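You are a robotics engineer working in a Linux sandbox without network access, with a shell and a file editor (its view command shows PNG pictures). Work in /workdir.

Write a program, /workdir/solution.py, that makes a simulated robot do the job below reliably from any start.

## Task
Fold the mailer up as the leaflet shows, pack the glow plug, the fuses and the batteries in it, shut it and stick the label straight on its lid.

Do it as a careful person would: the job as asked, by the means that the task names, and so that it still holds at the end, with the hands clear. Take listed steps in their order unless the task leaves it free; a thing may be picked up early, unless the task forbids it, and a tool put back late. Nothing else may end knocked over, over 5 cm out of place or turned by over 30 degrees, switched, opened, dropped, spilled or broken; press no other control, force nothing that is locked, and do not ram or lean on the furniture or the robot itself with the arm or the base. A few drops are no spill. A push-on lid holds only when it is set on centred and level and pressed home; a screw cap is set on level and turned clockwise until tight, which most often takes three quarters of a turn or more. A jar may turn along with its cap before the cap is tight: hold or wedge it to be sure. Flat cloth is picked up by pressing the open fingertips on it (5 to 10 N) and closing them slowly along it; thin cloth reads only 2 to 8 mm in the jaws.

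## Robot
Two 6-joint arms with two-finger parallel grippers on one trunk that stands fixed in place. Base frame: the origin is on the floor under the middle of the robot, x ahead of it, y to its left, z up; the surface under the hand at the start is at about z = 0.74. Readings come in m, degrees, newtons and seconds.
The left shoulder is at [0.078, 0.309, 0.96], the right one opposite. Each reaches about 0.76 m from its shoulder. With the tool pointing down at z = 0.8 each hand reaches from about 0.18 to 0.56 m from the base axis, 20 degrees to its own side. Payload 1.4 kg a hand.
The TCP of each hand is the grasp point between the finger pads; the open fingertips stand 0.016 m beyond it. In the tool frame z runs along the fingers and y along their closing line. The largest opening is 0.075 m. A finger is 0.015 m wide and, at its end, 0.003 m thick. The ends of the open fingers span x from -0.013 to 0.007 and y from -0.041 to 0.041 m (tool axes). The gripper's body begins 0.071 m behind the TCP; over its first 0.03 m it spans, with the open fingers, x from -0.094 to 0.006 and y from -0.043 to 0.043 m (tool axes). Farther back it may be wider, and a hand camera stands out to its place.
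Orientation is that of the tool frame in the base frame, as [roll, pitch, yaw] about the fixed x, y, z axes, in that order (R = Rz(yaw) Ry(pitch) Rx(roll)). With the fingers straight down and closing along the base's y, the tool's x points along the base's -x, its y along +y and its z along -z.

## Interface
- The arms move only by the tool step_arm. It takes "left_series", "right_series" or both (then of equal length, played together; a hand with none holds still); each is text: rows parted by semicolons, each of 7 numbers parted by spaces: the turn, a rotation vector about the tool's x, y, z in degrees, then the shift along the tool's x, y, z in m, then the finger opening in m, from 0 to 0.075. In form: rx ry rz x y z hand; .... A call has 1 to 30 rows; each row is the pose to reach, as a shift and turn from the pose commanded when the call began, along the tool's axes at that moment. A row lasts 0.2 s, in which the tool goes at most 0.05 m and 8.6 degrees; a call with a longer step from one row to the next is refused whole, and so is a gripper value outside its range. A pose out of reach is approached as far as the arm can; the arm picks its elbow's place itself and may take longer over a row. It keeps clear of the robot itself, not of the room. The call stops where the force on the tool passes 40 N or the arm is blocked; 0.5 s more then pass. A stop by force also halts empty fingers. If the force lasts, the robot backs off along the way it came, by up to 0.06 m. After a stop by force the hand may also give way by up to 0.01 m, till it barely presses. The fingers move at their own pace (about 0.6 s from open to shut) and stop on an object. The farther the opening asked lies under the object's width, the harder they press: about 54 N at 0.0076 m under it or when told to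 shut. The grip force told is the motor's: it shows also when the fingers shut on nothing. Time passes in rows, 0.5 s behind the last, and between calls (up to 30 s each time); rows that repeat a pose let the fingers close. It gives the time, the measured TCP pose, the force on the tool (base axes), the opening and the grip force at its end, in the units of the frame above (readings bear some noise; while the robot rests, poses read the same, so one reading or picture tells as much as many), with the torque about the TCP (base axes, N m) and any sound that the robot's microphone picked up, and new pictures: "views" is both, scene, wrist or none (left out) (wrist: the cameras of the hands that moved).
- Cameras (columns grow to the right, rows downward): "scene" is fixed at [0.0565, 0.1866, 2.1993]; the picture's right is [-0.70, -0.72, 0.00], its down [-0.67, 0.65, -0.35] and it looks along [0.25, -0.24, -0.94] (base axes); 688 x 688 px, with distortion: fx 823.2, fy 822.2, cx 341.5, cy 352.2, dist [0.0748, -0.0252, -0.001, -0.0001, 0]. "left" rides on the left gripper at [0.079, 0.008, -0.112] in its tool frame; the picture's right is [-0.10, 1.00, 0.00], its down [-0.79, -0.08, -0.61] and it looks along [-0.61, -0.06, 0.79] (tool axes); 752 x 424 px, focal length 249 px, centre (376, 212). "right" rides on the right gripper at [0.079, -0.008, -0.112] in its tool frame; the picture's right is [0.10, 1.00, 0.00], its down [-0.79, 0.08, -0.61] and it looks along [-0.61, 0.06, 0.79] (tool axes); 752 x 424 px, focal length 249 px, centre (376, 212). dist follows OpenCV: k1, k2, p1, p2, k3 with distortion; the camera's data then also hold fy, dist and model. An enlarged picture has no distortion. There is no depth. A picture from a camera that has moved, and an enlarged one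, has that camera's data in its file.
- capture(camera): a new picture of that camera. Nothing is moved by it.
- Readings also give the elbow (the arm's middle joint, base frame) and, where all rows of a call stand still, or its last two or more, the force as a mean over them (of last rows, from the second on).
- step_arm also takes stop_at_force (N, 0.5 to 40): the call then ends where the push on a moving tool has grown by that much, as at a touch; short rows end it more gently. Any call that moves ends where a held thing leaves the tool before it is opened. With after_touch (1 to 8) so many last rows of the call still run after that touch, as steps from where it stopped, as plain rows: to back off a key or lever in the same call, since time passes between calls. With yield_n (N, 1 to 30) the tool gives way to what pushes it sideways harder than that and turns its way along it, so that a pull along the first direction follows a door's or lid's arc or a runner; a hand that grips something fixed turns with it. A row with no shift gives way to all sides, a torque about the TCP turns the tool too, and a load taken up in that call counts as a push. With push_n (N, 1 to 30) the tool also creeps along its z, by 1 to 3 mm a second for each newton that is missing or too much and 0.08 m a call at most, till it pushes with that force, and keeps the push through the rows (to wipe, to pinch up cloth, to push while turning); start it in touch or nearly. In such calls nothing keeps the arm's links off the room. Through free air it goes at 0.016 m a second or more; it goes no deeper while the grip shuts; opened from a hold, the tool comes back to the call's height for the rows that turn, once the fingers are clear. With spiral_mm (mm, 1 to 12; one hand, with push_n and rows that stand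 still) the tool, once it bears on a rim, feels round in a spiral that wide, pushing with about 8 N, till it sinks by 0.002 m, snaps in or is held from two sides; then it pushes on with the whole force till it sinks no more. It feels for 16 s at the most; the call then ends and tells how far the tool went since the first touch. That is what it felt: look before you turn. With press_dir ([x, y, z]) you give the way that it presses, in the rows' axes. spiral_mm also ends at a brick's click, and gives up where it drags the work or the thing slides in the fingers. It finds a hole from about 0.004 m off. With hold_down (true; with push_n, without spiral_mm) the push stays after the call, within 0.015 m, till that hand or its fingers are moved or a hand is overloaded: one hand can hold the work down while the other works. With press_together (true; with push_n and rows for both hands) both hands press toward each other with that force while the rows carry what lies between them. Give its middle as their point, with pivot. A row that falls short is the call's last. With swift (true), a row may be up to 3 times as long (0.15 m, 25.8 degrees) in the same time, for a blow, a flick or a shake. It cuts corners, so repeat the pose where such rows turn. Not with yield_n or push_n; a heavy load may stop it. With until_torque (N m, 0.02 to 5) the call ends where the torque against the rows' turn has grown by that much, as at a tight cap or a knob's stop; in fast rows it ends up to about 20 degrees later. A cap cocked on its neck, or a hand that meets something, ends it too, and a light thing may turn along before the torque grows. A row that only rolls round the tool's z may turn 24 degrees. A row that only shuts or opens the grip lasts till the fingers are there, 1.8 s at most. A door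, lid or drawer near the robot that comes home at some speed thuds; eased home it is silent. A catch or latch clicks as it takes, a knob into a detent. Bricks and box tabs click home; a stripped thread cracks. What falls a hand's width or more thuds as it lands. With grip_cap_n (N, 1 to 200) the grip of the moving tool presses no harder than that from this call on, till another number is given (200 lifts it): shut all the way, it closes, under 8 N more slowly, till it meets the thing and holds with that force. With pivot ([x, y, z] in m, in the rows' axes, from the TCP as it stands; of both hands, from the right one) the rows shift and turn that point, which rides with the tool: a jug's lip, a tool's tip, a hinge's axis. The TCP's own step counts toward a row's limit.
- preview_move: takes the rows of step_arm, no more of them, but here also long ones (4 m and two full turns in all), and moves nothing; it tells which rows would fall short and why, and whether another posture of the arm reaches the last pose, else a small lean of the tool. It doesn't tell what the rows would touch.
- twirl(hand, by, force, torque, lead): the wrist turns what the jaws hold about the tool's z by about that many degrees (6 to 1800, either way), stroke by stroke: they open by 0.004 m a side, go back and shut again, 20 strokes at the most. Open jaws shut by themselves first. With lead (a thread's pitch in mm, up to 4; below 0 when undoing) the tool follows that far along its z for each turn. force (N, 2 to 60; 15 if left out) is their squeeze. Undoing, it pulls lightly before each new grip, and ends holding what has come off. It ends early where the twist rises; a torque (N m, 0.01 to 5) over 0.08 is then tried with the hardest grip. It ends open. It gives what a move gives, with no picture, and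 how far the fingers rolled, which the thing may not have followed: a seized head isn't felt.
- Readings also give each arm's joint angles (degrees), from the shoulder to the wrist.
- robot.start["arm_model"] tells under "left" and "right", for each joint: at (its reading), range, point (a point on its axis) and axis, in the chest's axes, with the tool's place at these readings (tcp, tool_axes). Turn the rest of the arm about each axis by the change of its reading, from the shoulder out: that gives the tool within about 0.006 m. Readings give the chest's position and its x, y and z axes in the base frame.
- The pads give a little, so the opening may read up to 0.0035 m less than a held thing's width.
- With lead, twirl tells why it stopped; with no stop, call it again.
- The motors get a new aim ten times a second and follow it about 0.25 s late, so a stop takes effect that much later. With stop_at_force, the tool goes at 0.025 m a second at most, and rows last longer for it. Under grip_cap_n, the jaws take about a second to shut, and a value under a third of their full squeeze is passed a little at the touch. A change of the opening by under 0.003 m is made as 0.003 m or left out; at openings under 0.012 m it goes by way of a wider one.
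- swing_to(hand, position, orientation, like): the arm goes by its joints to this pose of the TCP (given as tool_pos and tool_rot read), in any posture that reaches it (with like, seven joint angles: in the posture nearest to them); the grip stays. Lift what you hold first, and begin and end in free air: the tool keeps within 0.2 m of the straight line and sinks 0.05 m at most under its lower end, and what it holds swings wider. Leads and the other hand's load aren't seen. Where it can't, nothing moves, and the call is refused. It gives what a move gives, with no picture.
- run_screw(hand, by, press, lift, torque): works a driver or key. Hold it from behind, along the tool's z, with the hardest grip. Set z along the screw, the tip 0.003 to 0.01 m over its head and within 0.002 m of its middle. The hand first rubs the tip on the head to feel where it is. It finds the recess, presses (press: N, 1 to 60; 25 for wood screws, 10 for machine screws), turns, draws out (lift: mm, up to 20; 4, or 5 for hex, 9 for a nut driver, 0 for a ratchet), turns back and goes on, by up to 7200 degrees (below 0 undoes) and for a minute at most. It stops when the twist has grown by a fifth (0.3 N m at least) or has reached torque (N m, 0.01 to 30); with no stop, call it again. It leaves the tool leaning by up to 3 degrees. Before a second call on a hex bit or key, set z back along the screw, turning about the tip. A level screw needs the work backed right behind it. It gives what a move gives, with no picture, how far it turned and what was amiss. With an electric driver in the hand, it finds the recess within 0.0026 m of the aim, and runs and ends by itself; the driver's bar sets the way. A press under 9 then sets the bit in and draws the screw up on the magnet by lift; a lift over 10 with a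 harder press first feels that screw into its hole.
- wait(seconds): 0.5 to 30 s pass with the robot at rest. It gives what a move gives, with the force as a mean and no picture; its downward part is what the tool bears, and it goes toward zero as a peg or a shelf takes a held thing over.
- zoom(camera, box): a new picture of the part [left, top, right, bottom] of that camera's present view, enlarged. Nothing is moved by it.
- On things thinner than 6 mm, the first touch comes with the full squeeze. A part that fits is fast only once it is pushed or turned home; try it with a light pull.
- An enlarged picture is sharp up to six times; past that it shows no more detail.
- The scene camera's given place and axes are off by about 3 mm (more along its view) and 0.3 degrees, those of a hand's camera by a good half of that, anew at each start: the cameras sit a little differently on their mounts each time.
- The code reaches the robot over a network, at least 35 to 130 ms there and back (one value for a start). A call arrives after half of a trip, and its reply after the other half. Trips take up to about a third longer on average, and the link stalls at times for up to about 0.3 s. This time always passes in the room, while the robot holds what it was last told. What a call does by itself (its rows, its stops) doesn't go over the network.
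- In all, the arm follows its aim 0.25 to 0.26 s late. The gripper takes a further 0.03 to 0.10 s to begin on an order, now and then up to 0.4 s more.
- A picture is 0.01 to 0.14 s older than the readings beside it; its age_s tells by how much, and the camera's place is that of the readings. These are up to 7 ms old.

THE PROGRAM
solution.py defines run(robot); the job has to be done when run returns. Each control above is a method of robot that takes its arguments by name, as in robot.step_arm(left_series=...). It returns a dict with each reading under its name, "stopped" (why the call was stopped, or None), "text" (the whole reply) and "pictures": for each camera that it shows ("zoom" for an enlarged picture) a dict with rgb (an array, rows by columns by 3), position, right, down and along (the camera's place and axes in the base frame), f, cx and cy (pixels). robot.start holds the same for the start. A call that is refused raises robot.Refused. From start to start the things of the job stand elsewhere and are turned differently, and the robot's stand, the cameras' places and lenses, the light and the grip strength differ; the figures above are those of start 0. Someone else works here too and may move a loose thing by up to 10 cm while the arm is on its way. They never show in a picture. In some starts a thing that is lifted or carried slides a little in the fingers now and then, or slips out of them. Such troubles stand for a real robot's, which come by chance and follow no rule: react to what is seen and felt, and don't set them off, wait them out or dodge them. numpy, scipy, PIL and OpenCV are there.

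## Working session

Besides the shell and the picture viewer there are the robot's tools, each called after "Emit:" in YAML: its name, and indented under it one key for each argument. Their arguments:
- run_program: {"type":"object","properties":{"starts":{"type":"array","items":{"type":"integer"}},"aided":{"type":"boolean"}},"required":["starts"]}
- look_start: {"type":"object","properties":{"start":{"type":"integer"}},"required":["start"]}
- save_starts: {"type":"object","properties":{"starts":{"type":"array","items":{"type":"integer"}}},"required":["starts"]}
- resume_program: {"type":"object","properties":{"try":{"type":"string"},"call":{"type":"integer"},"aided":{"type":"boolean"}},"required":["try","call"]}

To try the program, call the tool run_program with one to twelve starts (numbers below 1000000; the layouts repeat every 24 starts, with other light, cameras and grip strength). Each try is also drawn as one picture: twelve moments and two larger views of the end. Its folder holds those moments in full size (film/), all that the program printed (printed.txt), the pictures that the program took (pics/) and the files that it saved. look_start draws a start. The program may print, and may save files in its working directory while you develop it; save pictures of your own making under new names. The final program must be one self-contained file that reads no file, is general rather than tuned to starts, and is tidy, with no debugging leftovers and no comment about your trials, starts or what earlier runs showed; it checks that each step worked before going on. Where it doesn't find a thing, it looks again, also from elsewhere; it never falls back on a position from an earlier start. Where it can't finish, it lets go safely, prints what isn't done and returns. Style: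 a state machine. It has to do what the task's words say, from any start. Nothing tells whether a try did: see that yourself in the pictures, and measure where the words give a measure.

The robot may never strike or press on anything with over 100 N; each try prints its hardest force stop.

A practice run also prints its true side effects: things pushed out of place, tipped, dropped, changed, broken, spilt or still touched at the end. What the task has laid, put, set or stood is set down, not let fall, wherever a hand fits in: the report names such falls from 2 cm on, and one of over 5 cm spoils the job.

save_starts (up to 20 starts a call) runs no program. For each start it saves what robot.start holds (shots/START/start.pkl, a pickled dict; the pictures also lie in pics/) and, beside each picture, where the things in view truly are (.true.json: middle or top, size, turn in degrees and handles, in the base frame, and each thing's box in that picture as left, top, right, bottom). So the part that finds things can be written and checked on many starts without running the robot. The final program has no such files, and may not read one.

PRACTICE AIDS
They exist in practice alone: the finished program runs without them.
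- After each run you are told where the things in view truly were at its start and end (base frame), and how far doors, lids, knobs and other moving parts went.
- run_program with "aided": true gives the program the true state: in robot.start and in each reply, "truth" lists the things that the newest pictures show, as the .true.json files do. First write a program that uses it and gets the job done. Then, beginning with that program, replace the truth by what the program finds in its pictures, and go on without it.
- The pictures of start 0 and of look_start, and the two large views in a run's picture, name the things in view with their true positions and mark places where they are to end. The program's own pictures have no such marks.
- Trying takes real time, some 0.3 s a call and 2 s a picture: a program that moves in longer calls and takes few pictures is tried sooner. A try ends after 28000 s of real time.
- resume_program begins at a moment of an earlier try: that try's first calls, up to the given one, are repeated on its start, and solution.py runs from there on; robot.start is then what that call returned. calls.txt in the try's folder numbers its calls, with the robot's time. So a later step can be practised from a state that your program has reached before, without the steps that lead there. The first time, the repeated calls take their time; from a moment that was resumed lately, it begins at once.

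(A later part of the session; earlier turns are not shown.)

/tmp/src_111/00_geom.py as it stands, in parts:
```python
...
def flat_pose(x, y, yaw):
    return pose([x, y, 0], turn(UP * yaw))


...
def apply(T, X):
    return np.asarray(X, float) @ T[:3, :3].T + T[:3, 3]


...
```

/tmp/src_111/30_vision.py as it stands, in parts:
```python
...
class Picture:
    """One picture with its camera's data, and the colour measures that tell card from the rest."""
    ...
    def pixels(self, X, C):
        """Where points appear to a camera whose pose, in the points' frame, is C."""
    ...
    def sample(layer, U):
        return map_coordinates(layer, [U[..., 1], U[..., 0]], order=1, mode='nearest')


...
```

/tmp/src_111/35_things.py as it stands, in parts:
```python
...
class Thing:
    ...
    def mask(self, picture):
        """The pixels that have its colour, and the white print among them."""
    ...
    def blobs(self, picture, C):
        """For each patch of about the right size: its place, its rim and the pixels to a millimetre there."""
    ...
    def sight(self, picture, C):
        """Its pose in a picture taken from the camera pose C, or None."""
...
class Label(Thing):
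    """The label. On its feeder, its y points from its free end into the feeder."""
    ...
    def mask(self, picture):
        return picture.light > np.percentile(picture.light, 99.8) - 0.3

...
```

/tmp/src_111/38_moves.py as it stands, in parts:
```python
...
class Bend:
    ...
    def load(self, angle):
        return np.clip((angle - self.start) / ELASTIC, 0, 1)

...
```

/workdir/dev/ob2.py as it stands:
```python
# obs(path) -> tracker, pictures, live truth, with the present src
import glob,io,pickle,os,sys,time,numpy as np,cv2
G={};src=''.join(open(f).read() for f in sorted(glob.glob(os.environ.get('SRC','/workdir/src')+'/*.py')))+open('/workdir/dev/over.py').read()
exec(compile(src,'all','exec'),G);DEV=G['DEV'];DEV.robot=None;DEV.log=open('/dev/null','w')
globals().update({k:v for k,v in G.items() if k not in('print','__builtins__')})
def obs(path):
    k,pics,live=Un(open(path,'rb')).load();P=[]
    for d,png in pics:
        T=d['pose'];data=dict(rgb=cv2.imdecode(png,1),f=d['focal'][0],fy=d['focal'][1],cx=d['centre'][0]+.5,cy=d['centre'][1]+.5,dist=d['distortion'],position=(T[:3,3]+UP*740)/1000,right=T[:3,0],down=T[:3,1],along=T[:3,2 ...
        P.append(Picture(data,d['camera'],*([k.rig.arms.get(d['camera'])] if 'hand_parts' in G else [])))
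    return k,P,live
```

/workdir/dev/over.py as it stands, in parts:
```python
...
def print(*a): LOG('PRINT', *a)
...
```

Emit:
run_program:
  starts: [119,120,121,122,123,124,125,126,127,128]
  aided: true

```text
start 119: the program ran to its end; ended at 1322 s after 937 calls; force stops 2, the hardest at 40 N; side effects: none; picture: runs/112_start119/film.png
truly, at the start (base frame, m): mailer middle [0.461, -0.016, 0.741], turned -80.0 degrees; glow plug middle [0.603, 0.339, 0.749], turned 98.0 degrees; mailer inside top [0.465, -0.015, 0.743], turned -80.0 degrees; fuses middle [0.688, 0.2, 0.748], turned -101.0 degrees; batteries middle [0.609, 0.213, 0.748], turned -153.0 degrees; label middle [0.613, -0.315, 0.815], turned -99.0 degrees; mailer right front ear middle [0.397, -0.143, 0.741], turned to -0.0 degrees (shut 90.0, open 0.0); mailer front wall middle [0.377, -0.03, 0.741], turned to 0.0 degrees (shut 90.0, open 0.0); mailer right outer wall middle [0.481, -0.137, 0.741], turned to -0.0 degrees (shut 90.0, open 0.0); mailer right wall top middle [0.487, -0.169, 0.741], turned to 0.0 degrees (shut 90.0, open 0.0); mailer right inner wall middle [0.492, -0.2, 0.741], turned to 0.0 degrees (shut 90.0, open 0.0); mailer left front ear middle [0.359, 0.083, 0.741], turned to -0.0 degrees (shut 90.0, open 0.0); mailer right back ear middle [0.563, -0.115, 0.741], turned to 0.0 degrees (shut 90.0, open 0.0); mailer back wall middle [0.545, -0.002, 0.741], turned to -0.0 degrees (shut 90.0, open 0.0); mailer left outer wall middle [0.441, 0.105, 0.741], turned to -0.0 degrees (shut 90.0, open 0.0); mailer left wall top middle [0.435, 0.137, 0.741], turned to 0.0 degrees (shut 90.0, open 0.0)
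truly, at the end (base frame, m): mailer middle [0.42, -0.005, 0.741], turned -91.0 degrees; label middle [0.427, -0.006, 0.799], turned -91.0 degrees; mailer right wall top middle [0.417, -0.095, 0.8], turned to 81.1 degrees (shut 90.0, open 0.0); mailer left wall top middle [0.422, 0.085, 0.8], turned to 85.6 degrees (shut 90.0, open 0.0); mailer left front ear middle [0.39, 0.086, 0.769], turned to 89.5 degrees (shut 90.0, open 0.0); mailer right front ear middle [0.386, -0.095, 0.769], turned to 89.5 degrees (shut 90.0, open 0.0); mailer right outer wall middle [0.417, -0.099, 0.771], turned to 89.6 degrees (shut 90.0, open 0.0); mailer left outer wall middle [0.422, 0.088, 0.771], turned to 89.5 degrees (shut 90.0, open 0.0); mailer right inner wall middle [0.418, -0.092, 0.772], turned to 98.1 degrees (shut 90.0, open 0.0); mailer left inner wall middle [0.421, 0.081, 0.772], turned to 93.7 degrees (shut 90.0, open 0.0); mailer right lid wing middle [0.418, -0.084, 0.776], turned to 98.9 degrees (shut 90.0, open 0.0); mailer left lid wing middle [0.422, 0.073, 0.776], turned to 99.3 degrees (shut 90.0, open 0.0); mailer front wall middle [0.363, -0.004, 0.77], turned to 89.4 degrees (shut 90.0, open 0.0); mailer tuck flap middle [0.366, -0.004, 0.769], turned to 88.0 degrees (shut 90.0, open 0.0); mailer lid middle [0.42, -0.005, 0.797], turned to 91.5 degrees (shut 90.0, open 0.0); mailer back wall middle [0.476, -0.007, 0.771], turned to 90.9 degrees (shut 90.0, open 0.0)
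truly, parts that move: mailer right front ear turns from 90 (shut) to 0 (open) degrees: -0 at the start, -8.6 to 155.1 on the way, 89.5 at the end; mailer front wall turns from 90 (shut) to 0 (open) degrees: 0 at the start, 0 to 139 on the way, 89.4 at the end; mailer right outer wall turns from 90 (shut) to 0 (open) degrees: -0 at the start, -0 to 90.4 on the way, 89.6 at the end; mailer right wall top turns from 90 (shut) to 0 (open) degrees: 0 at the start, 0 to 99.5 on the way, 81.1 at the end; mailer right inner wall turns from 90 (shut) to 0 (open) degrees: 0 at the start, -0.9 to 111.9 on the way, 98.1 at the end; mailer left front ear turns from 90 (shut) to 0 (open) degrees: -0 at the start, -8.6 to 165.4 on the way, 89.5 at the end; mailer right back ear turns from 90 (shut) to 0 (open) degrees: 0 at the start, 0 to 142.8 on the way, 89.5 at the end; mailer back wall turns from 90 (shut) to 0 (open) degrees: -0 at the start, -0 to 131.7 on the way, 90.9 at the end

start 120: the program ran to its end; ended at 1332 s after 923 calls; force stops 0; side effects: none; picture: runs/112_start120/film.png
truly, at the start (base frame, m): mailer middle [0.489, -0.136, 0.741], turned -125.0 degrees; glow plug middle [0.439, 0.194, 0.749], turned -45.0 degrees; mailer inside top [0.493, -0.139, 0.743], turned -125.0 degrees; fuses middle [0.422, 0.079, 0.748], turned 117.0 degrees; batteries middle [0.548, 0.236, 0.748], turned -57.0 degrees; label middle [0.449, -0.469, 0.815], turned -60.0 degrees; label feeder middle [0.484, -0.448, 0.777], turned -60.0 degrees; mailer right inner wall middle [0.382, -0.289, 0.741], turned to 0.0 degrees (shut 90.0, open 0.0); mailer right wall top middle [0.401, -0.263, 0.741], turned to 0.0 degrees (shut 90.0, open 0.0);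 mailer right outer wall middle [0.419, -0.237, 0.741], turned to -0.0 degrees (shut 90.0, open 0.0); mailer right front ear middle [0.355, -0.182, 0.741], turned to -0.0 degrees (shut 90.0, open 0.0); mailer right back ear middle [0.493, -0.279, 0.741], turned to 0.0 degrees (shut 90.0, open 0.0); mailer right lid wing middle [0.57, -0.319, 0.741], turned to 0.0 degrees (shut 90.0, open 0.0)
truly, at the end (base frame, m): mailer middle [0.431, -0.147, 0.741], turned -93.0 degrees; label middle [0.449, -0.469, 0.815], turned -60.0 degrees; label feeder middle [0.484, -0.448, 0.777], turned -60.0 degrees; mailer left wall top middle [0.436, -0.057, 0.8], turned to 81.7 degrees (shut 90.0, open 0.0); mailer right wall top middle [0.426, -0.237, 0.8], turned to 80.4 degrees (shut 90.0, open 0.0); mailer left front ear middle [0.404, -0.056, 0.769], turned to 89.5 degrees (shut 90.0, open 0.0); mailer right front ear middle [0.394, -0.235, 0.769], turned to 89.5 degrees (shut 90.0, open 0.0); mailer left outer wall middle [0.436, -0.054, 0.771], turned to 89.6 degrees (shut 90.0, open 0.0); mailer right outer wall middle [0.425, -0.241, 0.771], turned to 89.6 degrees (shut 90.0, open 0.0); mailer left inner wall middle [0.435, -0.061, 0.772], turned to 97.6 degrees (shut 90.0, open 0.0); mailer right inner wall middle [0.426, -0.234, 0.772], turned to 98.8 degrees (shut 90.0, open 0.0); mailer left lid wing middle [0.436, -0.069, 0.776], turned to 100.0 degrees (shut 90.0, open 0.0); mailer right lid wing middle [0.427, -0.227, 0.776], turned to 96.7 degrees (shut 90.0, open 0.0); mailer front wall middle [0.374, -0.144, 0.77], turned to 89.4 degrees (shut 90.0, open 0.0); mailer tuck flap middle [0.377, -0.144, 0.769], turned to 88.0 degrees (shut 90.0, open 0.0); mailer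 lid middle [0.431, -0.147, 0.797], turned to 91.5 degrees (shut 90.0, open 0.0)
truly, parts that move: mailer right inner wall turns from 90 (shut) to 0 (open) degrees: 0 at the start, -0.7 to 107.9 on the way, 98.8 at the end; mailer right wall top turns from 90 (shut) to 0 (open) degrees: 0 at the start, 0 to 98.9 on the way, 80.4 at the end; mailer right outer wall turns from 90 (shut) to 0 (open) degrees: -0 at the start, -0 to 90.7 on the way, 89.6 at the end; mailer right front ear turns from 90 (shut) to 0 (open) degrees: -0 at the start, -2.6 to 162.7 on the way, 89.5 at the end; mailer right back ear turns from 90 (shut) to 0 (open) degrees: 0 at the start, 0 to 141.2 on the way, 89.5 at the end; mailer right lid wing turns from 90 (shut) to 0 (open) degrees: 0 at the start, 0 to 167.6 on the way, 96.7 at the end; mailer front wall turns from 90 (shut) to 0 (open) degrees: 0 at the start, 0 to 135.8 on the way, 89.4 at the end; mailer back wall turns from 90 (shut) to 0 (open) degrees: -0 at the start, -0 to 132.2 on the way, 90.9 at the end

start 121: the program ran to its end; ended at 1440 s after 973 calls; force stops 0; side effects: none; picture: runs/112_start121/film.png
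truly, at the start (base frame, m): mailer middle [0.558, 0.131, 0.741], turned 53.0 degrees; glow plug middle [0.566, 0.414, 0.749], turned 141.0 degrees; mailer inside top [0.554, 0.133, 0.743], turned 53.0 degrees; fuses middle [0.433, 0.421, 0.748], turned 69.0 degrees; batteries middle [0.298, 0.352, 0.748], turned 57.0 degrees; label middle [0.406, -0.225, 0.815], turned -120.0 degrees; mailer tuck flap middle [0.358, 0.281, 0.741], turned to -0.0 degrees (shut 90.0, open 0.0); mailer lid middle [0.422, 0.233, 0.741], turned to -0.0 degrees (shut 90.0, open 0.0); mailer left lid wing middle [0.359, 0.15, 0.741], turned to 0.0 degrees (shut 90.0, open 0.0); mailer left inner wall middle [0.446, -0.018, 0.741], turned to 0.0 degrees (shut 90.0, open 0.0); mailer left back ear middle [0.421, 0.089, 0.741], turned to 0.0 degrees (shut 90.0, open 0.0); mailer left wall top middle [0.465, 0.007, 0.741], turned to 0.0 degrees (shut 90.0, open 0.0); mailer left outer wall middle [0.484, 0.033, 0.741], turned to -0.0 degrees (shut 90.0, open 0.0); mailer right lid wing middle [0.483, 0.316, 0.741], turned to 0.0 degrees (shut 90.0, open 0.0); mailer back wall middle [0.489, 0.182, 0.741], turned to -0.0 degrees (shut 90.0, open 0.0); label feeder middle [0.441, -0.245, 0.777], turned -120.0 degrees
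truly, at the end (base frame, m): mailer middle [0.521, -0.026, 0.741], turned -100.0 degrees; mailer inside top [0.525, -0.026, 0.743], turned -100.0 degrees; fuses middle [0.549, 0.0, 0.751], turned -8.0 degrees; batteries middle [0.535, -0.063, 0.751], turned -8.0 degrees; label middle [0.406, -0.225, 0.815], turned -120.0 degrees; label feeder middle [0.441, -0.245, 0.777], turned -120.0 degrees; mailer right wall top middle [0.505, -0.114, 0.8], turned to 82.7 degrees (shut 90.0, open 0.0); mailer right lid wing middle [0.505, -0.103, 0.814], turned to 98.0 degrees (shut 90.0, open 0.0); mailer right outer wall middle [0.505, -0.118, 0.771], turned to 89.6 degrees (shut 90.0, open 0.0); mailer right inner wall middle [0.506, -0.111, 0.772], turned to 96.6 degrees (shut 90.0, open 0.0); mailer left lid wing middle [0.533, 0.052, 0.815], turned to 99.9 degrees (shut 90.0, open 0.0); mailer left wall top middle [0.537, 0.063, 0.8], turned to 86.8 degrees (shut 90.0, open 0.0); mailer tuck flap middle [0.463, -0.015, 0.857], turned to 46.9 degrees (shut 90.0, open 0.0); mailer left outer wall middle [0.538, 0.066, 0.771], turned to 89.5 degrees (shut 90.0, open 0.0); mailer left inner wall middle [0.537, 0.059, 0.771], turned to 92.5 degrees (shut 90.0, open 0.0); mailer front wall middle [0.466, -0.016, 0.77], turned to 91.0 degrees (shut 90.0, open 0.0)
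truly, parts that move: mailer tuck flap turns from 90 (shut) to 0 (open) degrees: -0 at the start, -0 to 103.5 on the way, 46.9 at the end; mailer lid turns from 90 (shut) to 0 (open) degrees: -0 at the start, -10 to 87.1 on the way, 53.5 at the end; mailer left lid wing turns from 90 (shut) to 0 (open) degrees: 0 at the start, 0 to 172 on the way, 99.9 at the end; mailer left inner wall turns from 90 (shut) to 0 (open) degrees: 0 at the start, -1 to 108.3 on the way, 92.5 at the end; mailer left back ear turns from 90 (shut) to 0 (open) degrees: 0 at the start, -0.1 to 143.8 on the way, 89.5 at the end; mailer left wall top turns from 90 (shut) to 0 (open) degrees: 0 at the start, 0 to 99.2 on the way, 86.8 at the end; mailer left outer wall turns from 90 (shut) to 0 (open) degrees: -0 at the start, -0 to 90.5 on the way, 89.5 at the end; mailer right lid wing turns from 90 (shut) to 0 (open) degrees: 0 at the start, 0 to 170.2 on the way, 98 at the end

start 122: the program ran to its end; ended at 1685 s after 1156 calls; force stops 0; side effects: none; picture: runs/112_start122/film.png
truly, at the start (base frame, m): mailer middle [0.394, -0.058, 0.741], turned 161.0 degrees; glow plug middle [0.403, 0.253, 0.749], turned 15.0 degrees; mailer inside top [0.393, -0.062, 0.743], turned 161.0 degrees; fuses middle [0.613, 0.18, 0.748], turned -26.0 degrees; batteries middle [0.492, 0.097, 0.748], turned 112.0 degrees; label middle [0.308, -0.466, 0.815], turned -89.0 degrees; mailer lid middle [0.338, -0.218, 0.741], turned to -0.0 degrees (shut 90.0, open 0.0); mailer back wall middle [0.366, -0.139, 0.741], turned to -0.0 degrees (shut 90.0, open 0.0); mailer tuck flap middle [0.311, -0.294, 0.741], turned to -0.0 degrees (shut 90.0, open 0.0); mailer right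 lid wing middle [0.24, -0.185, 0.741], turned to 0.0 degrees (shut 90.0, open 0.0); mailer left lid wing middle [0.435, -0.253, 0.741], turned to 0.0 degrees (shut 90.0, open 0.0); mailer right back ear middle [0.258, -0.1, 0.741], turned to 0.0 degrees (shut 90.0, open 0.0); mailer left back ear middle [0.474, -0.176, 0.741], turned to 0.0 degrees (shut 90.0, open 0.0); mailer right outer wall middle [0.278, -0.018, 0.741], turned to -0.0 degrees (shut 90.0, open 0.0); mailer left outer wall middle [0.51, -0.099, 0.741], turned to -0.0 degrees (shut 90.0, open 0.0); mailer right wall top middle [0.248, -0.007, 0.741], turned to 0.0 degrees (shut 90.0, open 0.0)
truly, at the end (base frame, m): mailer middle [0.433, 0.012, 0.741], turned -83.0 degrees; glow plug middle [0.41, 0.003, 0.752], turned -80.0 degrees; mailer inside top [0.437, 0.013, 0.743], turned -83.0 degrees; fuses middle [0.45, 0.047, 0.751], turned 6.0 degrees; batteries middle [0.456, -0.012, 0.751], turned -173.0 degrees; label middle [0.308, -0.466, 0.815], turned -89.0 degrees; label feeder middle [0.349, -0.465, 0.777], turned -89.0 degrees; mailer left lid wing middle [0.48, 0.122, 0.855], turned to 0.4 degrees (shut 90.0, open 0.0); mailer left wall top middle [0.422, 0.102, 0.8], turned to 80.6 degrees (shut 90.0, open 0.0); mailer right wall top middle [0.443, -0.077, 0.8], turned to 80.2 degrees (shut 90.0, open 0.0); mailer left front ear middle [0.391, 0.098, 0.769], turned to 89.5 degrees (shut 90.0, open 0.0); mailer right lid wing middle [0.492, -0.081, 0.856], turned to 33.3 degrees (shut 90.0, open 0.0); mailer left outer wall middle [0.422, 0.105, 0.771], turned to 89.6 degrees (shut 90.0, open 0.0); mailer left inner wall middle [0.423, 0.098, 0.772], turned to 98.6 degrees (shut 90.0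, open 0.0); mailer right outer wall middle [0.443, -0.081, 0.771], turned to 89.6 degrees (shut 90.0, open 0.0); mailer right inner wall middle [0.443, -0.074, 0.772], turned to 99.0 degrees (shut 90.0, open 0.0)
truly, parts that move: mailer lid turns from 90 (shut) to 0 (open) degrees: -0 at the start, -7.6 to 12.6 on the way, -1.5 at the end; mailer back wall turns from 90 (shut) to 0 (open) degrees: -0 at the start, -0 to 132.6 on the way, 89.1 at the end; mailer tuck flap turns from 90 (shut) to 0 (open) degrees: -0 at the start, -0 to 64.5 on the way, 28.4 at the end; mailer right lid wing turns from 90 (shut) to 0 (open) degrees: 0 at the start, 0 to 78 on the way, 33.3 at the end; mailer left lid wing turns from 90 (shut) to 0 (open) degrees: 0 at the start, 0 to 0.4 on the way, 0.4 at the end; mailer right back ear turns from 90 (shut) to 0 (open) degrees: 0 at the start, 0 to 146.3 on the way, 89.5 at the end; mailer left back ear turns from 90 (shut) to 0 (open) degrees: 0 at the start, 0 to 144.5 on the way, 89.5 at the end; mailer right outer wall turns from 90 (shut) to 0 (open) degrees: -0 at the start, -0.1 to 90.5 on the way, 89.6 at the end

start 123: the program ran to its end; ended at 1363 s after 914 calls; force stops 1, the hardest at 40 N; side effects: none; picture: runs/112_start123/film.png
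truly, at the start (base frame, m): mailer middle [0.463, 0.122, 0.741], turned -92.0 degrees; glow plug middle [0.383, 0.494, 0.749], turned -162.0 degrees; mailer inside top [0.467, 0.122, 0.743], turned -92.0 degrees; fuses middle [0.605, 0.341, 0.748], turned -20.0 degrees; batteries middle [0.557, 0.425, 0.748], turned 69.0 degrees; label middle [0.534, -0.277, 0.815], turned -101.0 degrees; mailer left front ear middle [0.382, 0.24, 0.741], turned to -0.0 degrees (shut 90.0, open 0.0); mailer right front ear middle [0.375, 0.01, 0.741], turned to -0.0 degrees (shut 90.0, open 0.0); mailer front wall middle [0.377, 0.125, 0.741], turned to 0.0 degrees (shut 90.0, open 0.0); mailer left wall top middle [0.467, 0.277, 0.741], turned to 0.0 degrees (shut 90.0, open 0.0); mailer left outer wall middle [0.466, 0.245, 0.741], turned to -0.0 degrees (shut 90.0, open 0.0); mailer left inner wall middle [0.468, 0.309, 0.741], turned to 0.0 degrees (shut 90.0, open 0.0); mailer right outer wall middle [0.459, 0.0, 0.741], turned to -0.0 degrees (shut 90.0, open 0.0); mailer right wall top middle [0.458, -0.032, 0.741], turned to 0.0 degrees (shut 90.0, open 0.0); mailer right inner wall middle [0.457, -0.064, 0.741], turned to 0.0 degrees (shut 90.0, open 0.0); mailer left back ear middle [0.55, 0.235, 0.741], turned to 0.0 degrees (shut 90.0, open 0.0)
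truly, at the end (base frame, m): mailer middle [0.413, -0.011, 0.741], turned -93.0 degrees; label middle [0.42, -0.011, 0.799], turned -93.0 degrees; mailer right wall top middle [0.409, -0.101, 0.799], turned to 92.6 degrees (shut 90.0, open 0.0); mailer left wall top middle [0.417, 0.079, 0.799], turned to 92.8 degrees (shut 90.0, open 0.0); mailer right front ear middle [0.377, -0.1, 0.769], turned to 89.5 degrees (shut 90.0, open 0.0); mailer right outer wall middle [0.409, -0.105, 0.771], turned to 89.5 degrees (shut 90.0, open 0.0); mailer left outer wall middle [0.418, 0.082, 0.771], turned to 89.5 degrees (shut 90.0, open 0.0); mailer right inner wall middle [0.409, -0.098, 0.771], turned to 86.7 degrees (shut 90.0, open 0.0); mailer right lid wing middle [0.41, -0.092, 0.776], turned to 93.6 degrees (shut 90.0, open 0.0); mailer left inner wall middle [0.417, 0.075, 0.771], turned to 86.5 degrees (shut 90.0, open 0.0); mailer left lid wing middle [0.417, 0.067, 0.776], turned to 100.6 degrees (shut 90.0, open 0.0); label feeder middle [0.574, -0.285, 0.777], turned -101.0 degrees; mailer front wall middle [0.356, -0.009, 0.77], turned to 89.4 degrees (shut 90.0, open 0.0); mailer tuck flap middle [0.359, -0.009, 0.769], turned to 88.0 degrees (shut 90.0, open 0.0); mailer lid middle [0.414, -0.011, 0.797], turned to 91.5 degrees (shut 90.0, open 0.0); mailer back wall middle [0.469, -0.014, 0.771], turned to 90.9 degrees (shut 90.0, open 0.0)
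truly, parts that move: mailer left front ear turns from 90 (shut) to 0 (open) degrees: -0 at the start, -9.3 to 172 on the way, 89.5 at the end; mailer right front ear turns from 90 (shut) to 0 (open) degrees: -0 at the start, -9.3 to 148.3 on the way, 89.5 at the end; mailer front wall turns from 90 (shut) to 0 (open) degrees: 0 at the start, 0 to 139.3 on the way, 89.4 at the end; mailer left wall top turns from 90 (shut) to 0 (open) degrees: 0 at the start, 0 to 98.7 on the way, 92.8 at the end; mailer left outer wall turns from 90 (shut) to 0 (open) degrees: -0 at the start, -0 to 90.5 on the way, 89.5 at the end; mailer left inner wall turns from 90 (shut) to 0 (open) degrees: 0 at the start, -0.8 to 105.4 on the way, 86.5 at the end; mailer right outer wall turns from 90 (shut) to 0 (open) degrees: -0 at the start, -0 to 90.4 on the way, 89.5 at the end; mailer right wall top turns from 90 (shut) to 0 (open) degrees: 0 at the start, 0 to 99.1 on the way, 92.6 at the end

start 124: the program ran to its end; ended at 1239 s after 847 calls; force stops 0; side effects: none; picture: runs/112_start124/film.png
truly, at the start (base frame, m): mailer middle [0.427, 0.033, 0.741], turned -82.0 degrees; glow plug middle [0.591, 0.281, 0.749], turned -61.0 degrees; mailer inside top [0.431, 0.033, 0.743], turned -82.0 degrees; fuses middle [0.608, 0.382, 0.748], turned -158.0 degrees; batteries middle [0.464, 0.356, 0.748], turned -18.0 degrees; label middle [0.554, -0.31, 0.815], turned -119.0 degrees; mailer right front ear middle [0.359, -0.092, 0.741], turned to -0.0 degrees (shut 90.0, open 0.0); mailer front wall middle [0.343, 0.021, 0.741], turned to -0.0 degrees (shut 90.0, open 0.0); mailer right outer wall middle [0.444, -0.089, 0.741], turned to -0.0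 degrees (shut 90.0, open 0.0); mailer right wall top middle [0.448, -0.121, 0.741], turned to 0.0 degrees (shut 90.0, open 0.0); mailer left front ear middle [0.328, 0.135, 0.741], turned to -0.0 degrees (shut 90.0, open 0.0); mailer right inner wall middle [0.452, -0.152, 0.741], turned to 0.0 degrees (shut 90.0, open 0.0); mailer left outer wall middle [0.41, 0.154, 0.741], turned to -0.0 degrees (shut 90.0, open 0.0); mailer right back ear middle [0.526, -0.069, 0.741], turned to 0.0 degrees (shut 90.0, open 0.0); mailer back wall middle [0.512, 0.045, 0.741], turned to -0.0 degrees (shut 90.0, open 0.0); mailer left wall top middle [0.406, 0.186, 0.741], turned to 0.0 degrees (shut 90.0, open 0.0)
truly, at the end (base frame, m): mailer middle [0.418, -0.021, 0.741], turned -95.0 degrees; label middle [0.425, -0.02, 0.799], turned -93.0 degrees; mailer right wall top middle [0.411, -0.111, 0.8], turned to 83.0 degrees (shut 90.0, open 0.0); mailer left wall top middle [0.426, 0.069, 0.8], turned to 80.4 degrees (shut 90.0, open 0.0); mailer left front ear middle [0.394, 0.071, 0.769], turned to 89.5 degrees (shut 90.0, open 0.0); mailer right front ear middle [0.379, -0.108, 0.769], turned to 89.5 degrees (shut 90.0, open 0.0); mailer right outer wall middle [0.41, -0.114, 0.771], turned to 89.6 degrees (shut 90.0, open 0.0); mailer left outer wall middle [0.427, 0.072, 0.771], turned to 89.6 degrees (shut 90.0, open 0.0); mailer right inner wall middle [0.411, -0.107, 0.772], turned to 96.2 degrees (shut 90.0, open 0.0); mailer left inner wall middle [0.426, 0.065, 0.772], turned to 98.8 degrees (shut 90.0, open 0.0); mailer right lid wing middle [0.412, -0.099, 0.776], turned to 99.5 degrees (shut 90.0, open 0.0); mailer left lid wing middle [0.426, 0.057, 0.776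], turned to 98.9 degrees (shut 90.0, open 0.0); label feeder middle [0.59, -0.33, 0.777], turned -119.0 degrees; mailer front wall middle [0.362, -0.016, 0.77], turned to 89.4 degrees (shut 90.0, open 0.0); mailer tuck flap middle [0.365, -0.016, 0.769], turned to 88.0 degrees (shut 90.0, open 0.0); mailer lid middle [0.419, -0.021, 0.797], turned to 91.5 degrees (shut 90.0, open 0.0)
truly, parts that move: mailer right front ear turns from 90 (shut) to 0 (open) degrees: -0 at the start, -9.7 to 150.7 on the way, 89.5 at the end; mailer front wall turns from 90 (shut) to 0 (open) degrees: -0 at the start, -0 to 139.5 on the way, 89.4 at the end; mailer right outer wall turns from 90 (shut) to 0 (open) degrees: -0 at the start, -0 to 90.4 on the way, 89.6 at the end; mailer right wall top turns from 90 (shut) to 0 (open) degrees: 0 at the start, 0 to 99.1 on the way, 83 at the end; mailer left front ear turns from 90 (shut) to 0 (open) degrees: -0 at the start, -9.7 to 159 on the way, 89.5 at the end; mailer right inner wall turns from 90 (shut) to 0 (open) degrees: 0 at the start, -1.6 to 108.3 on the way, 96.2 at the end; mailer left outer wall turns from 90 (shut) to 0 (open) degrees: -0 at the start, -0.1 to 90.5 on the way, 89.6 at the end; mailer right back ear turns from 90 (shut) to 0 (open) degrees: 0 at the start, 0 to 143.5 on the way, 89.5 at the end

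start 125: the program ran to its end; ended at 1253 s after 879 calls; force stops 0; side effects: none; picture: runs/112_start125/film.png
truly, at the start (base frame, m): mailer middle [0.384, -0.03, 0.741], turned -87.0 degrees; glow plug middle [0.316, 0.297, 0.749], turned -17.0 degrees; mailer inside top [0.388, -0.03, 0.743], turned -87.0 degrees; fuses middle [0.569, 0.198, 0.748], turned -48.0 degrees; batteries middle [0.426, 0.321, 0.748], turned -30.0 degrees; label middle [0.497, -0.377, 0.815], turned -55.0 degrees; mailer right front ear middle [0.306, -0.149, 0.741], turned to -0.0 degrees (shut 90.0, open 0.0); mailer front wall middle [0.298, -0.035, 0.741], turned to 0.0 degrees (shut 90.0, open 0.0); mailer right outer wall middle [0.391, -0.152, 0.741], turned to -0.0 degrees (shut 90.0, open 0.0); mailer right wall top middle [0.392, -0.185, 0.741], turned to 0.0 degrees (shut 90.0, open 0.0); mailer right inner wall middle [0.394, -0.216, 0.741], turned to 0.0 degrees (shut 90.0, open 0.0); mailer left inner wall middle [0.373, 0.156, 0.741], turned to 0.0 degrees (shut 90.0, open 0.0); mailer left front ear middle [0.293, 0.08, 0.741], turned to -0.0 degrees (shut 90.0, open 0.0); mailer right back ear middle [0.474, -0.14, 0.741], turned to 0.0 degrees (shut 90.0, open 0.0); mailer left wall top middle [0.375, 0.125, 0.741], turned to 0.0 degrees (shut 90.0, open 0.0); mailer back wall middle [0.469, -0.025, 0.741], turned to -0.0 degrees (shut 90.0, open 0.0)
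truly, at the end (base frame, m): label middle [0.427, -0.089, 0.799], turned -90.0 degrees; mailer right wall top middle [0.422, -0.177, 0.8], turned to 80.5 degrees (shut 90.0, open 0.0); mailer left wall top middle [0.427, 0.003, 0.8], turned to 85.6 degrees (shut 90.0, open 0.0); mailer right front ear middle [0.39, -0.176, 0.769], turned to 89.5 degrees (shut 90.0, open 0.0); mailer left front ear middle [0.395, 0.004, 0.769], turned to 89.5 degrees (shut 90.0, open 0.0); label feeder middle [0.531, -0.354, 0.777], turned -55.0 degrees; mailer right outer wall middle [0.422, -0.18, 0.771], turned to 89.6 degrees (shut 90.0, open 0.0); mailer left outer wall middle [0.427, 0.007, 0.771], turned to 89.5 degrees (shut 90.0, open 0.0); mailer right inner wall middle [0.422, -0.173, 0.772], turned to 98.7 degrees (shut 90.0, open 0.0); mailer left inner wall middle [0.427, 0.0, 0.772], turned to 93.7 degrees (shut 90.0, open 0.0); mailer right lid wing middle [0.423, -0.166, 0.776], turned to 98.9 degrees (shut 90.0, open 0.0); mailer left lid wing middle [0.427, -0.008, 0.776], turned to 98.9 degrees (shut 90.0, open 0.0); mailer front wall middle [0.368, -0.086, 0.77], turned to 89.4 degrees (shut 90.0, open 0.0); mailer tuck flap middle [0.371, -0.086, 0.769], turned to 88.0 degrees (shut 90.0, open 0.0); mailer lid middle [0.425, -0.087, 0.797], turned to 91.5 degrees (shut 90.0, open 0.0); mailer back wall middle [0.48, -0.088, 0.771], turned to 90.9 degrees (shut 90.0, open 0.0)
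truly, parts that move: mailer right front ear turns from 90 (shut) to 0 (open) degrees: -0 at the start, -8.6 to 172 on the way, 89.5 at the end; mailer front wall turns from 90 (shut) to 0 (open) degrees: 0 at the start, 0 to 139 on the way, 89.4 at the end; mailer right outer wall turns from 90 (shut) to 0 (open) degrees: -0 at the start, -0 to 90.7 on the way, 89.6 at the end; mailer right wall top turns from 90 (shut) to 0 (open) degrees: 0 at the start, 0 to 99.2 on the way, 80.5 at the end; mailer right inner wall turns from 90 (shut) to 0 (open) degrees: 0 at the start, -1.5 to 110 on the way, 98.7 at the end; mailer left inner wall turns from 90 (shut) to 0 (open) degrees: 0 at the start, -1.6 to 105.4 on the way, 93.7 at the end; mailer left front ear turns from 90 (shut) to 0 (open) degrees: -0 at the start, -8.6 to 168.7 on the way, 89.5 at the end; mailer right back ear turns from 90 (shut) to 0 (open) degrees: 0 at the start, -0.1 to 142.9 on the way, 89.5 at the end

start 126: the program ran to its end; ended at 1443 s after 1140 calls; force stops 0; side effects: none; picture: runs/112_start126/film.png
truly, at the start (base frame, m): mailer middle [0.42, 0.133, 0.741], turned -82.0 degrees; glow plug middle [0.54, 0.469, 0.749], turned 23.0 degrees; mailer inside top [0.424, 0.134, 0.743], turned -82.0 degrees; fuses middle [0.516, 0.375, 0.748], turned -113.0 degrees; batteries middle [0.414, 0.4, 0.748], turned -17.0 degrees; label middle [0.397, -0.261, 0.815], turned -102.0 degrees; mailer right front ear middle [0.352, 0.008, 0.741], turned to -0.0 degrees (shut 90.0, open 0.0); mailer front wall middle [0.336, 0.122, 0.741], turned to 0.0 degrees (shut 90.0, open 0.0); mailer right outer wall middle [0.437, 0.012, 0.741], turned to -0.0 degrees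 (shut 90.0, open 0.0); mailer right wall top middle [0.441, -0.02, 0.741], turned to 0.0 degrees (shut 90.0, open 0.0); mailer right inner wall middle [0.446, -0.052, 0.741], turned to 0.0 degrees (shut 90.0, open 0.0); mailer right back ear middle [0.519, 0.031, 0.741], turned to 0.0 degrees (shut 90.0, open 0.0); mailer left front ear middle [0.321, 0.235, 0.741], turned to -0.0 degrees (shut 90.0, open 0.0); label feeder middle [0.438, -0.27, 0.777], turned -102.0 degrees; mailer back wall middle [0.505, 0.145, 0.741], turned to -0.0 degrees (shut 90.0, open 0.0); mailer left outer wall middle [0.403, 0.255, 0.741], turned to -0.0 degrees (shut 90.0, open 0.0)
truly, at the end (base frame, m): mailer middle [0.422, -0.01, 0.741], turned -90.0 degrees; glow plug middle [0.546, 0.541, 0.751], turned -25.0 degrees; mailer inside top [0.426, -0.01, 0.743], turned -90.0 degrees; fuses middle [0.509, 0.403, 0.748], turned -116.0 degrees; batteries middle [0.435, 0.498, 0.748], turned -20.0 degrees; label middle [0.397, -0.261, 0.815], turned -102.0 degrees; label feeder middle [0.438, -0.27, 0.777], turned -102.0 degrees; mailer right lid wing middle [0.481, -0.113, 0.855], turned to 0.1 degrees (shut 90.0, open 0.0); mailer right wall top middle [0.422, -0.1, 0.8], turned to 82.2 degrees (shut 90.0, open 0.0); mailer left lid wing middle [0.481, 0.093, 0.855], turned to 0.1 degrees (shut 90.0, open 0.0); mailer right front ear middle [0.39, -0.1, 0.769], turned to 89.5 degrees (shut 90.0, open 0.0); mailer left wall top middle [0.422, 0.08, 0.8], turned to 80.3 degrees (shut 90.0, open 0.0); mailer right outer wall middle [0.422, -0.104, 0.771], turned to 89.6 degrees (shut 90.0, open 0.0); mailer right inner wall middle [0.422, -0.096, 0.772], turned to 97.0 degrees (shut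 90.0, open 0.0); mailer left outer wall middle [0.422, 0.083, 0.771], turned to 89.6 degrees (shut 90.0, open 0.0); mailer left inner wall middle [0.422, 0.076, 0.772], turned to 98.9 degrees (shut 90.0, open 0.0)
truly, parts that move: mailer right front ear turns from 90 (shut) to 0 (open) degrees: -0 at the start, -4.8 to 155.4 on the way, 89.5 at the end; mailer front wall turns from 90 (shut) to 0 (open) degrees: 0 at the start, 0 to 137.1 on the way, 90.2 at the end; mailer right outer wall turns from 90 (shut) to 0 (open) degrees: -0 at the start, -0 to 91.9 on the way, 89.6 at the end; mailer right wall top turns from 90 (shut) to 0 (open) degrees: 0 at the start, 0 to 99.4 on the way, 82.2 at the end; mailer right inner wall turns from 90 (shut) to 0 (open) degrees: 0 at the start, -1.2 to 107.6 on the way, 97 at the end; mailer right back ear turns from 90 (shut) to 0 (open) degrees: 0 at the start, 0 to 138.3 on the way, 89.5 at the end; mailer left front ear turns from 90 (shut) to 0 (open) degrees: -0 at the start, -4.8 to 154.2 on the way, 89.5 at the end; mailer back wall turns from 90 (shut) to 0 (open) degrees: -0 at the start, -3.7 to 133.7 on the way, 89.4 at the end

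start 127: the program ran to its end; ended at 1504 s after 1009 calls; force stops 0; side effects: none; picture: runs/112_start127/film.png
truly, at the start (base frame, m): mailer middle [0.54, 0.047, 0.741], turned 91.0 degrees; glow plug middle [0.742, 0.394, 0.749], turned 34.0 degrees; mailer inside top [0.536, 0.047, 0.743], turned 91.0 degrees; fuses middle [0.532, 0.533, 0.748], turned -133.0 degrees; batteries middle [0.464, 0.328, 0.748], turned -53.0 degrees; label middle [0.489, -0.276, 0.815], turned -121.0 degrees; mailer tuck flap middle [0.291, 0.043, 0.741], turned to -0.0 degrees (shut 90.0, open 0.0); mailer right lid wing middle [0.368, 0.148, 0.741], turned to 0.0 degrees (shut 90.0, open 0.0); mailer left lid wing middle [0.372, -0.059, 0.741], turned to 0.0 degrees (shut 90.0, open 0.0); mailer lid middle [0.371, 0.045, 0.741], turned to -0.0 degrees (shut 90.0, open 0.0); mailer right back ear middle [0.454, 0.161, 0.741], turned to 0.0 degrees (shut 90.0, open 0.0); mailer left back ear middle [0.458, -0.069, 0.741], turned to 0.0 degrees (shut 90.0, open 0.0); mailer back wall middle [0.455, 0.046, 0.741], turned to -0.0 degrees (shut 90.0, open 0.0); mailer right inner wall middle [0.537, 0.234, 0.741], turned to 0.0 degrees (shut 90.0, open 0.0); mailer right wall top middle [0.538, 0.202, 0.741], turned to 0.0 degrees (shut 90.0, open 0.0); mailer right outer wall middle [0.538, 0.17, 0.741], turned to -0.0 degrees (shut 90.0, open 0.0)
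truly, at the end (base frame, m): mailer middle [0.424, -0.005, 0.741], turned -92.0 degrees; label middle [0.43, -0.001, 0.799], turned -89.0 degrees; label feeder middle [0.524, -0.297, 0.777], turned -121.0 degrees; mailer right wall top middle [0.421, -0.095, 0.8], turned to 79.9 degrees (shut 90.0, open 0.0); mailer left wall top middle [0.427, 0.086, 0.8], turned to 87.3 degrees (shut 90.0, open 0.0); mailer right front ear middle [0.389, -0.093, 0.769], turned to 89.5 degrees (shut 90.0, open 0.0); mailer left front ear middle [0.395, 0.087, 0.769], turned to 89.5 degrees (shut 90.0, open 0.0); mailer right outer wall middle [0.421, -0.098, 0.771], turned to 89.6 degrees (shut 90.0, open 0.0); mailer left outer wall middle [0.427, 0.089, 0.771], turned to 89.5 degrees (shut 90.0, open 0.0); mailer right inner wall middle [0.421, -0.091, 0.772], turned to 99.2 degrees (shut 90.0, open 0.0); mailer right lid wing middle [0.422, -0.083, 0.776], turned to 99.8 degrees (shut 90.0, open 0.0); mailer left inner wall middle [0.427, 0.082, 0.771], turned to 92.0 degrees (shut 90.0, open 0.0); mailer left lid wing middle [0.427, 0.074, 0.776], turned to 100.3 degrees (shut 90.0, open 0.0); mailer front wall middle [0.367, -0.003, 0.77], turned to 89.4 degrees (shut 90.0, open 0.0); mailer tuck flap middle [0.37, -0.003, 0.769], turned to 88.0 degrees (shut 90.0, open 0.0); mailer lid middle [0.425, -0.005, 0.797], turned to 91.5 degrees (shut 90.0, open 0.0)
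truly, parts that move: mailer tuck flap turns from 90 (shut) to 0 (open) degrees: -0 at the start, -0 to 105.1 on the way, 88 at the end; mailer right lid wing turns from 90 (shut) to 0 (open) degrees: 0 at the start, 0 to 172 on the way, 99.8 at the end; mailer left lid wing turns from 90 (shut) to 0 (open) degrees: 0 at the start, 0 to 172 on the way, 100.3 at the end; mailer lid turns from 90 (shut) to 0 (open) degrees: -0 at the start, -9.3 to 91.5 on the way, 91.5 at the end; mailer right back ear turns from 90 (shut) to 0 (open) degrees: 0 at the start, -0.9 to 143.3 on the way, 89.5 at the end; mailer left back ear turns from 90 (shut) to 0 (open) degrees: 0 at the start, -0.9 to 142.1 on the way, 89.5 at the end; mailer back wall turns from 90 (shut) to 0 (open) degrees: -0 at the start, -0 to 134.7 on the way, 90.9 at the end; mailer right inner wall turns from 90 (shut) to 0 (open) degrees: 0 at the start, -0.6 to 110.1 on the way, 99.2 at the end

start 128: the program ran to its end; ended at 1313 s after 917 calls; force stops 0; side effects: none; picture: runs/112_start128/film.png
truly, at the start (base frame, m): mailer middle [0.489, 0.07, 0.741], turned -57.0 degrees; glow plug middle [0.306, 0.317, 0.749], turned 172.0 degrees; mailer inside top [0.493, 0.072, 0.743], turned -57.0 degrees; fuses middle [0.286, 0.387, 0.748], turned 160.0 degrees; batteries middle [0.539, 0.416, 0.748], turned 125.0 degrees; label middle [0.512, -0.274, 0.815], turned -52.0 degrees; mailer left inner wall middle [0.387, 0.226, 0.741], turned to 0.0 degrees (shut 90.0, open 0.0); mailer front wall middle [0.418, 0.023, 0.741], turned to 0.0 degrees (shut 90.0, open 0.0); mailer left wall top middle [0.405, 0.199, 0.741], turned to 0.0 degrees (shut 90.0, open 0.0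); mailer left front ear middle [0.356, 0.12, 0.741], turned to -0.0 degrees (shut 90.0, open 0.0); mailer left outer wall middle [0.422, 0.172, 0.741], turned to -0.0 degrees (shut 90.0, open 0.0); mailer right front ear middle [0.482, -0.073, 0.741], turned to -0.0 degrees (shut 90.0, open 0.0); mailer left back ear middle [0.497, 0.212, 0.741], turned to 0.0 degrees (shut 90.0, open 0.0); mailer right outer wall middle [0.556, -0.033, 0.741], turned to -0.0 degrees (shut 90.0, open 0.0); mailer right wall top middle [0.574, -0.06, 0.741], turned to 0.0 degrees (shut 90.0, open 0.0); mailer left lid wing middle [0.576, 0.249, 0.741], turned to 0.0 degrees (shut 90.0, open 0.0)
truly, at the end (base frame, m): mailer middle [0.429, -0.093, 0.741], turned -94.0 degrees; label middle [0.434, -0.094, 0.799], turned -93.0 degrees; mailer right wall top middle [0.423, -0.183, 0.8], turned to 80.7 degrees (shut 90.0, open 0.0); mailer right front ear middle [0.391, -0.181, 0.769], turned to 89.5 degrees (shut 90.0, open 0.0); mailer left wall top middle [0.435, -0.004, 0.8], turned to 79.9 degrees (shut 90.0, open 0.0); mailer left front ear middle [0.404, -0.001, 0.769], turned to 89.5 degrees (shut 90.0, open 0.0); mailer right outer wall middle [0.423, -0.187, 0.771], turned to 89.6 degrees (shut 90.0, open 0.0); mailer right inner wall middle [0.423, -0.18, 0.772], turned to 98.5 degrees (shut 90.0, open 0.0); mailer right lid wing middle [0.424, -0.173, 0.776], turned to 96.1 degrees (shut 90.0, open 0.0); mailer left outer wall middle [0.436, 0.0, 0.771], turned to 89.6 degrees (shut 90.0, open 0.0); mailer left inner wall middle [0.435, -0.007, 0.772], turned to 99.3 degrees (shut 90.0, open 0.0); mailer left lid wing middle [0.435, -0.015, 0.776], turned to 100.2 degrees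 (shut 90.0, open 0.0); label feeder middle [0.544, -0.249, 0.777], turned -52.0 degrees; mailer front wall middle [0.372, -0.09, 0.77], turned to 89.4 degrees (shut 90.0, open 0.0); mailer tuck flap middle [0.376, -0.09, 0.769], turned to 88.0 degrees (shut 90.0, open 0.0); mailer lid middle [0.43, -0.094, 0.797], turned to 91.5 degrees (shut 90.0, open 0.0)
truly, parts that move: mailer left inner wall turns from 90 (shut) to 0 (open) degrees: 0 at the start, -1.6 to 110.8 on the way, 99.3 at the end; mailer front wall turns from 90 (shut) to 0 (open) degrees: 0 at the start, 0 to 136.3 on the way, 89.4 at the end; mailer left wall top turns from 90 (shut) to 0 (open) degrees: 0 at the start, 0 to 98.5 on the way, 79.9 at the end; mailer left front ear turns from 90 (shut) to 0 (open) degrees: -0 at the start, -3.4 to 171.3 on the way, 89.5 at the end; mailer left outer wall turns from 90 (shut) to 0 (open) degrees: -0 at the start, -0 to 90.5 on the way, 89.6 at the end; mailer right front ear turns from 90 (shut) to 0 (open) degrees: -0 at the start, -3.4 to 159.2 on the way, 89.5 at the end; mailer left back ear turns from 90 (shut) to 0 (open) degrees: 0 at the start, -0.1 to 144.9 on the way, 89.5 at the end; mailer right outer wall turns from 90 (shut) to 0 (open) degrees: -0 at the start, -0 to 90.5 on the way, 89.6 at the end
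```

```bash
cd /workdir; cat > dev/tr.sh <<'E'
#!/bin/bash
# troubles only: dev/tr.sh RUN
for d in runs/$(printf %03d $1)_start*; do echo "== ${d##*start}"; grep -E "TROUBLE|PRINT Stopped|TRACE" $d/log.txt | cut -c1-150 | awk '{k=$3 $4 $5 $6 $7; c[k]++; if (c[k]<=2) print "  ",$0}'; done
E
chmod +x dev/tr.sh; dev/tr.sh 112
```

```text
== 119
    57.4 TROUBLE move_carton Trouble('stopped in row 8 (left hand): the force on the tool passed its limit at 40 N (the readings are from after the stop)
   222.7 TROUBLE move_mailer Trouble('stopped in row 16 (right hand): the force on the tool passed its limit at 40 N (the readings are from after the sto
== 120
   1318.4 PRINT Stopped: peeling the label: it does not succeed
== 121
   1428.0 PRINT Stopped: shutting the lid: it does not succeed
== 122
   1107.8 TROUBLE set_carton_in Trouble('stopped in row 10 (left hand): the held thing left the tool; the commanded pose is now the measured one') 
   1674.7 PRINT Stopped: bending the right wing to 168 degrees: it does not succeed
== 123
   729.6 TROUBLE roll_sides Trouble('stopped in row 6 (right hand): the force on the tool passed its limit at 40 N (the readings are from after the stop)
== 124
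== 125
== 126
   1433.3 PRINT Stopped: moving the cartons: it does not succeed
== 127
   951.1 TROUBLE move_carton Trouble('stopped in row 6 (left hand): the arm was blocked; the commanded pose is now the measured one') 
   1014.1 TROUBLE move_carton Trouble('stopped in row 19 (left hand): the arm was blocked; the commanded pose is now the measured one') 
== 128
```

```bash
cd /workdir; awk '$1>1195 && $1<1275' runs/112_start120/log.txt | cut -c1-200 | head -50
```

```text
1198.3   see74 lr ok 437/61 d0,0,-0 Lto=88(82) Lin=92(98)
1202.3 landed r [ 17.1  56.1 193.3] aim [ 15.6  53.9 196.2] F [ 3.  -5.6 -1.2] w 49.7 | fr=90 ba=90 fl=56 Rwi=97 LF=90 Lou=90 Lto=82 Lin=98 Lwi=100 @434,-13,-91 t0
1202.3    !card -1 row 7 r:flap 18
1207.0 over r [ 17.8 -28.6  70.5] aim [ 15.6 -30.9  68. ] F [ 0.3 -0.9  6.2] w 38.2 | fr=90 li=73 fl=109 Rto=80 Rwi=97 LF=90 Lou=90 Lto=82 Lin=98 Lwi=100 @442,-13,-90 t0
1217.0   see75 lr ok 750/47 d5,-3,-1 li=93() fl=84() Rto=88(80) Rin=92(99) Lto=88(82) Lin=92(98)
1217.0 -- shut_lid | li=93 fl=84 Rto=88(80) Rin=92(99) Lto=88(82) @429,-5,-90 @435,-18,-93 t0 c826
1217.0 label plan (np.float64(14.18223794483207), (180, 0, 56))
1217.0 move [429.4  -5.4] -90.3 -> [ 425. -130.] -90.3
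1224.7 tracks ('right', array([0., 0.]), array([429.4,  -5.4]), array([ 425., -130.]), 7, -141, 22)
1228.8   see76 lr ok 485/20 d-1,-5,-1 fl=84(88) Rto=88(80) Rin=92(99) Lto=88(82) Lin=92(98)
1238.3 landed (array([-3.4, -2.3, -0.5]), array([-1.5,  1.4, 12.5]))
1241.7 hauling lag [8] r [132.4  -2.7  61.4] aim [124.6  -3.7  62.7] F [-5.3  3.1  8.2] | fr=89 ba=91 li=92 fl=88 RF=90 Rou=90 Rto=80 Rin=99 Rwi=97 Lwi=100 @431,-147,-93 t0
1243.0 hauling lag [7] r [131.7  -3.8  60.8] aim [116.9  -4.7  62.7] F [-0.9 -1.9  8.9] | fr=89 ba=91 li=92 fl=88 RF=90 Rou=90 Rto=80 Rin=99 Rwi=97 Lwi=100 @431,-147,-93 t0
1244.2 hauled [ 426.2 -112.7  -90.9] @431,-147,-93 t0
1248.2   see77 lr ok 548/23 d4,-19,-0 fl=83(88) Rto=88(80) Rin=92(99) Lto=88(82)
1248.2 -- move_mailer | Rto=88(80) Rin=92(99) Lto=88(82) @430,-131,-91 @431,-147,-93 t0 c849
1248.2 label plan (np.float64(18.90946454525998), (180, 0, 56))
1262.0   spot label right None
1264.2   spot label scene (array([ 445.5, -459.5,   74.6]), -60)
1264.2 -- peel_label | Rto=88(80) Rin=92(99) Lto=88(82) @430,-131,-91 @431,-147,-93 t0 c861
1264.2 label plan (np.float64(18.90946454525998), (180, 0, 56))
1272.7   spot label right None
```

```bash
cd /workdir; ls runs/112_start120/pics | grep right.png | sort -n | tail -8 | tr '\n' ' '; f=$(ls runs/112_start120/pics | grep right.png | sort -n | tail -2 | head -1); cp runs/112_start120/pics/$f dev/a.png; echo $f
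```

```text
892_right.png 908_right.png 918_right.png 929_right.png 940_right.png 951_right.png 962_right.png 973_right.png 962_right.png
```

View /workdir/dev/a.png

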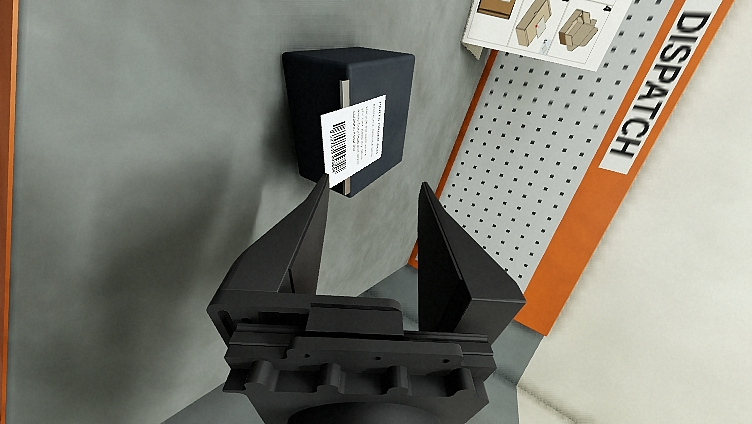

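```bash
cd /workdir; cat > dev/pic.py <<'E'
# pic(path.png) -> Picture (camera pose as read), with the present src
import sys,json,builtins; sys.path.insert(0,'/workdir/dev')
from ob2 import *
import ob2
def pic(path):
    d=json.load(open(path[:-4]+'.json')); d['rgb']=cv2.imread(path)[...,::-1]
    cam=path[:-4].split('_')[-1]
    return Picture(d,cam,None)
E
cat > /tmp/t3.py <<'E'
import sys; sys.path.insert(0,'dev')
from pic import *
p=pic('runs/112_start120/pics/962_right.png'); C=p.pose
L=Label()
print([(b[0].round(),len(b[1])) for b in L.blobs(p,C)])
T=Label(on_feeder=False).sight(p,C); print(T)
cv2.imwrite('dev/a.png',L.mask(p).astype(np.uint8)*255)
if T is not None:
  for T in (T,T@flat_pose(0,0,180)):
    spots = np.array([(x, y, 0) for x in (-42, -20, 0, 20, 42) for y in (10, 30, 55, 80) if y > 50 or abs(x) > 40])
    far, near = (p.sample(p.light, p.pixels(apply(T, spots * way), C)) for way in (1, -1))
    print(far.round(1),near.round(1),np.percentile(p.light,99.8),np.median(p.sample(p.warmth, p.pixels(apply(T, spots), C))),p.card_warmth)
E
python3 /tmp/t3.py
```

```text
[(array([ 441., -471.,   75.]), 245)]
[[  -0.5   -0.9    0.   444.5]
 [   0.9   -0.5    0.  -471.5]
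 [   0.     0.     1.    78.4]
 [   0.     0.     0.     1. ]]
[4.8 4.9 3.9 3.8 4.5 4.9 2.9 4.5 2.8 3.8 4.3 2.9 2.9 4.5] [4.3 4.3 4.3 4.3 4.3 4.3 4.2 4.2 4.3 4.3 4.2 4.2 4.2 4.3] 5.536504 0.013649598 0.25000000000000033
[4.3 4.3 4.3 4.3 4.3 4.3 4.2 4.2 4.3 4.3 4.2 4.2 4.2 4.3] [4.8 4.9 3.9 3.8 4.5 4.9 2.9 4.5 2.8 3.8 4.3 2.9 2.9 4.5] 5.536504 -0.15319848 0.25000000000000033
```

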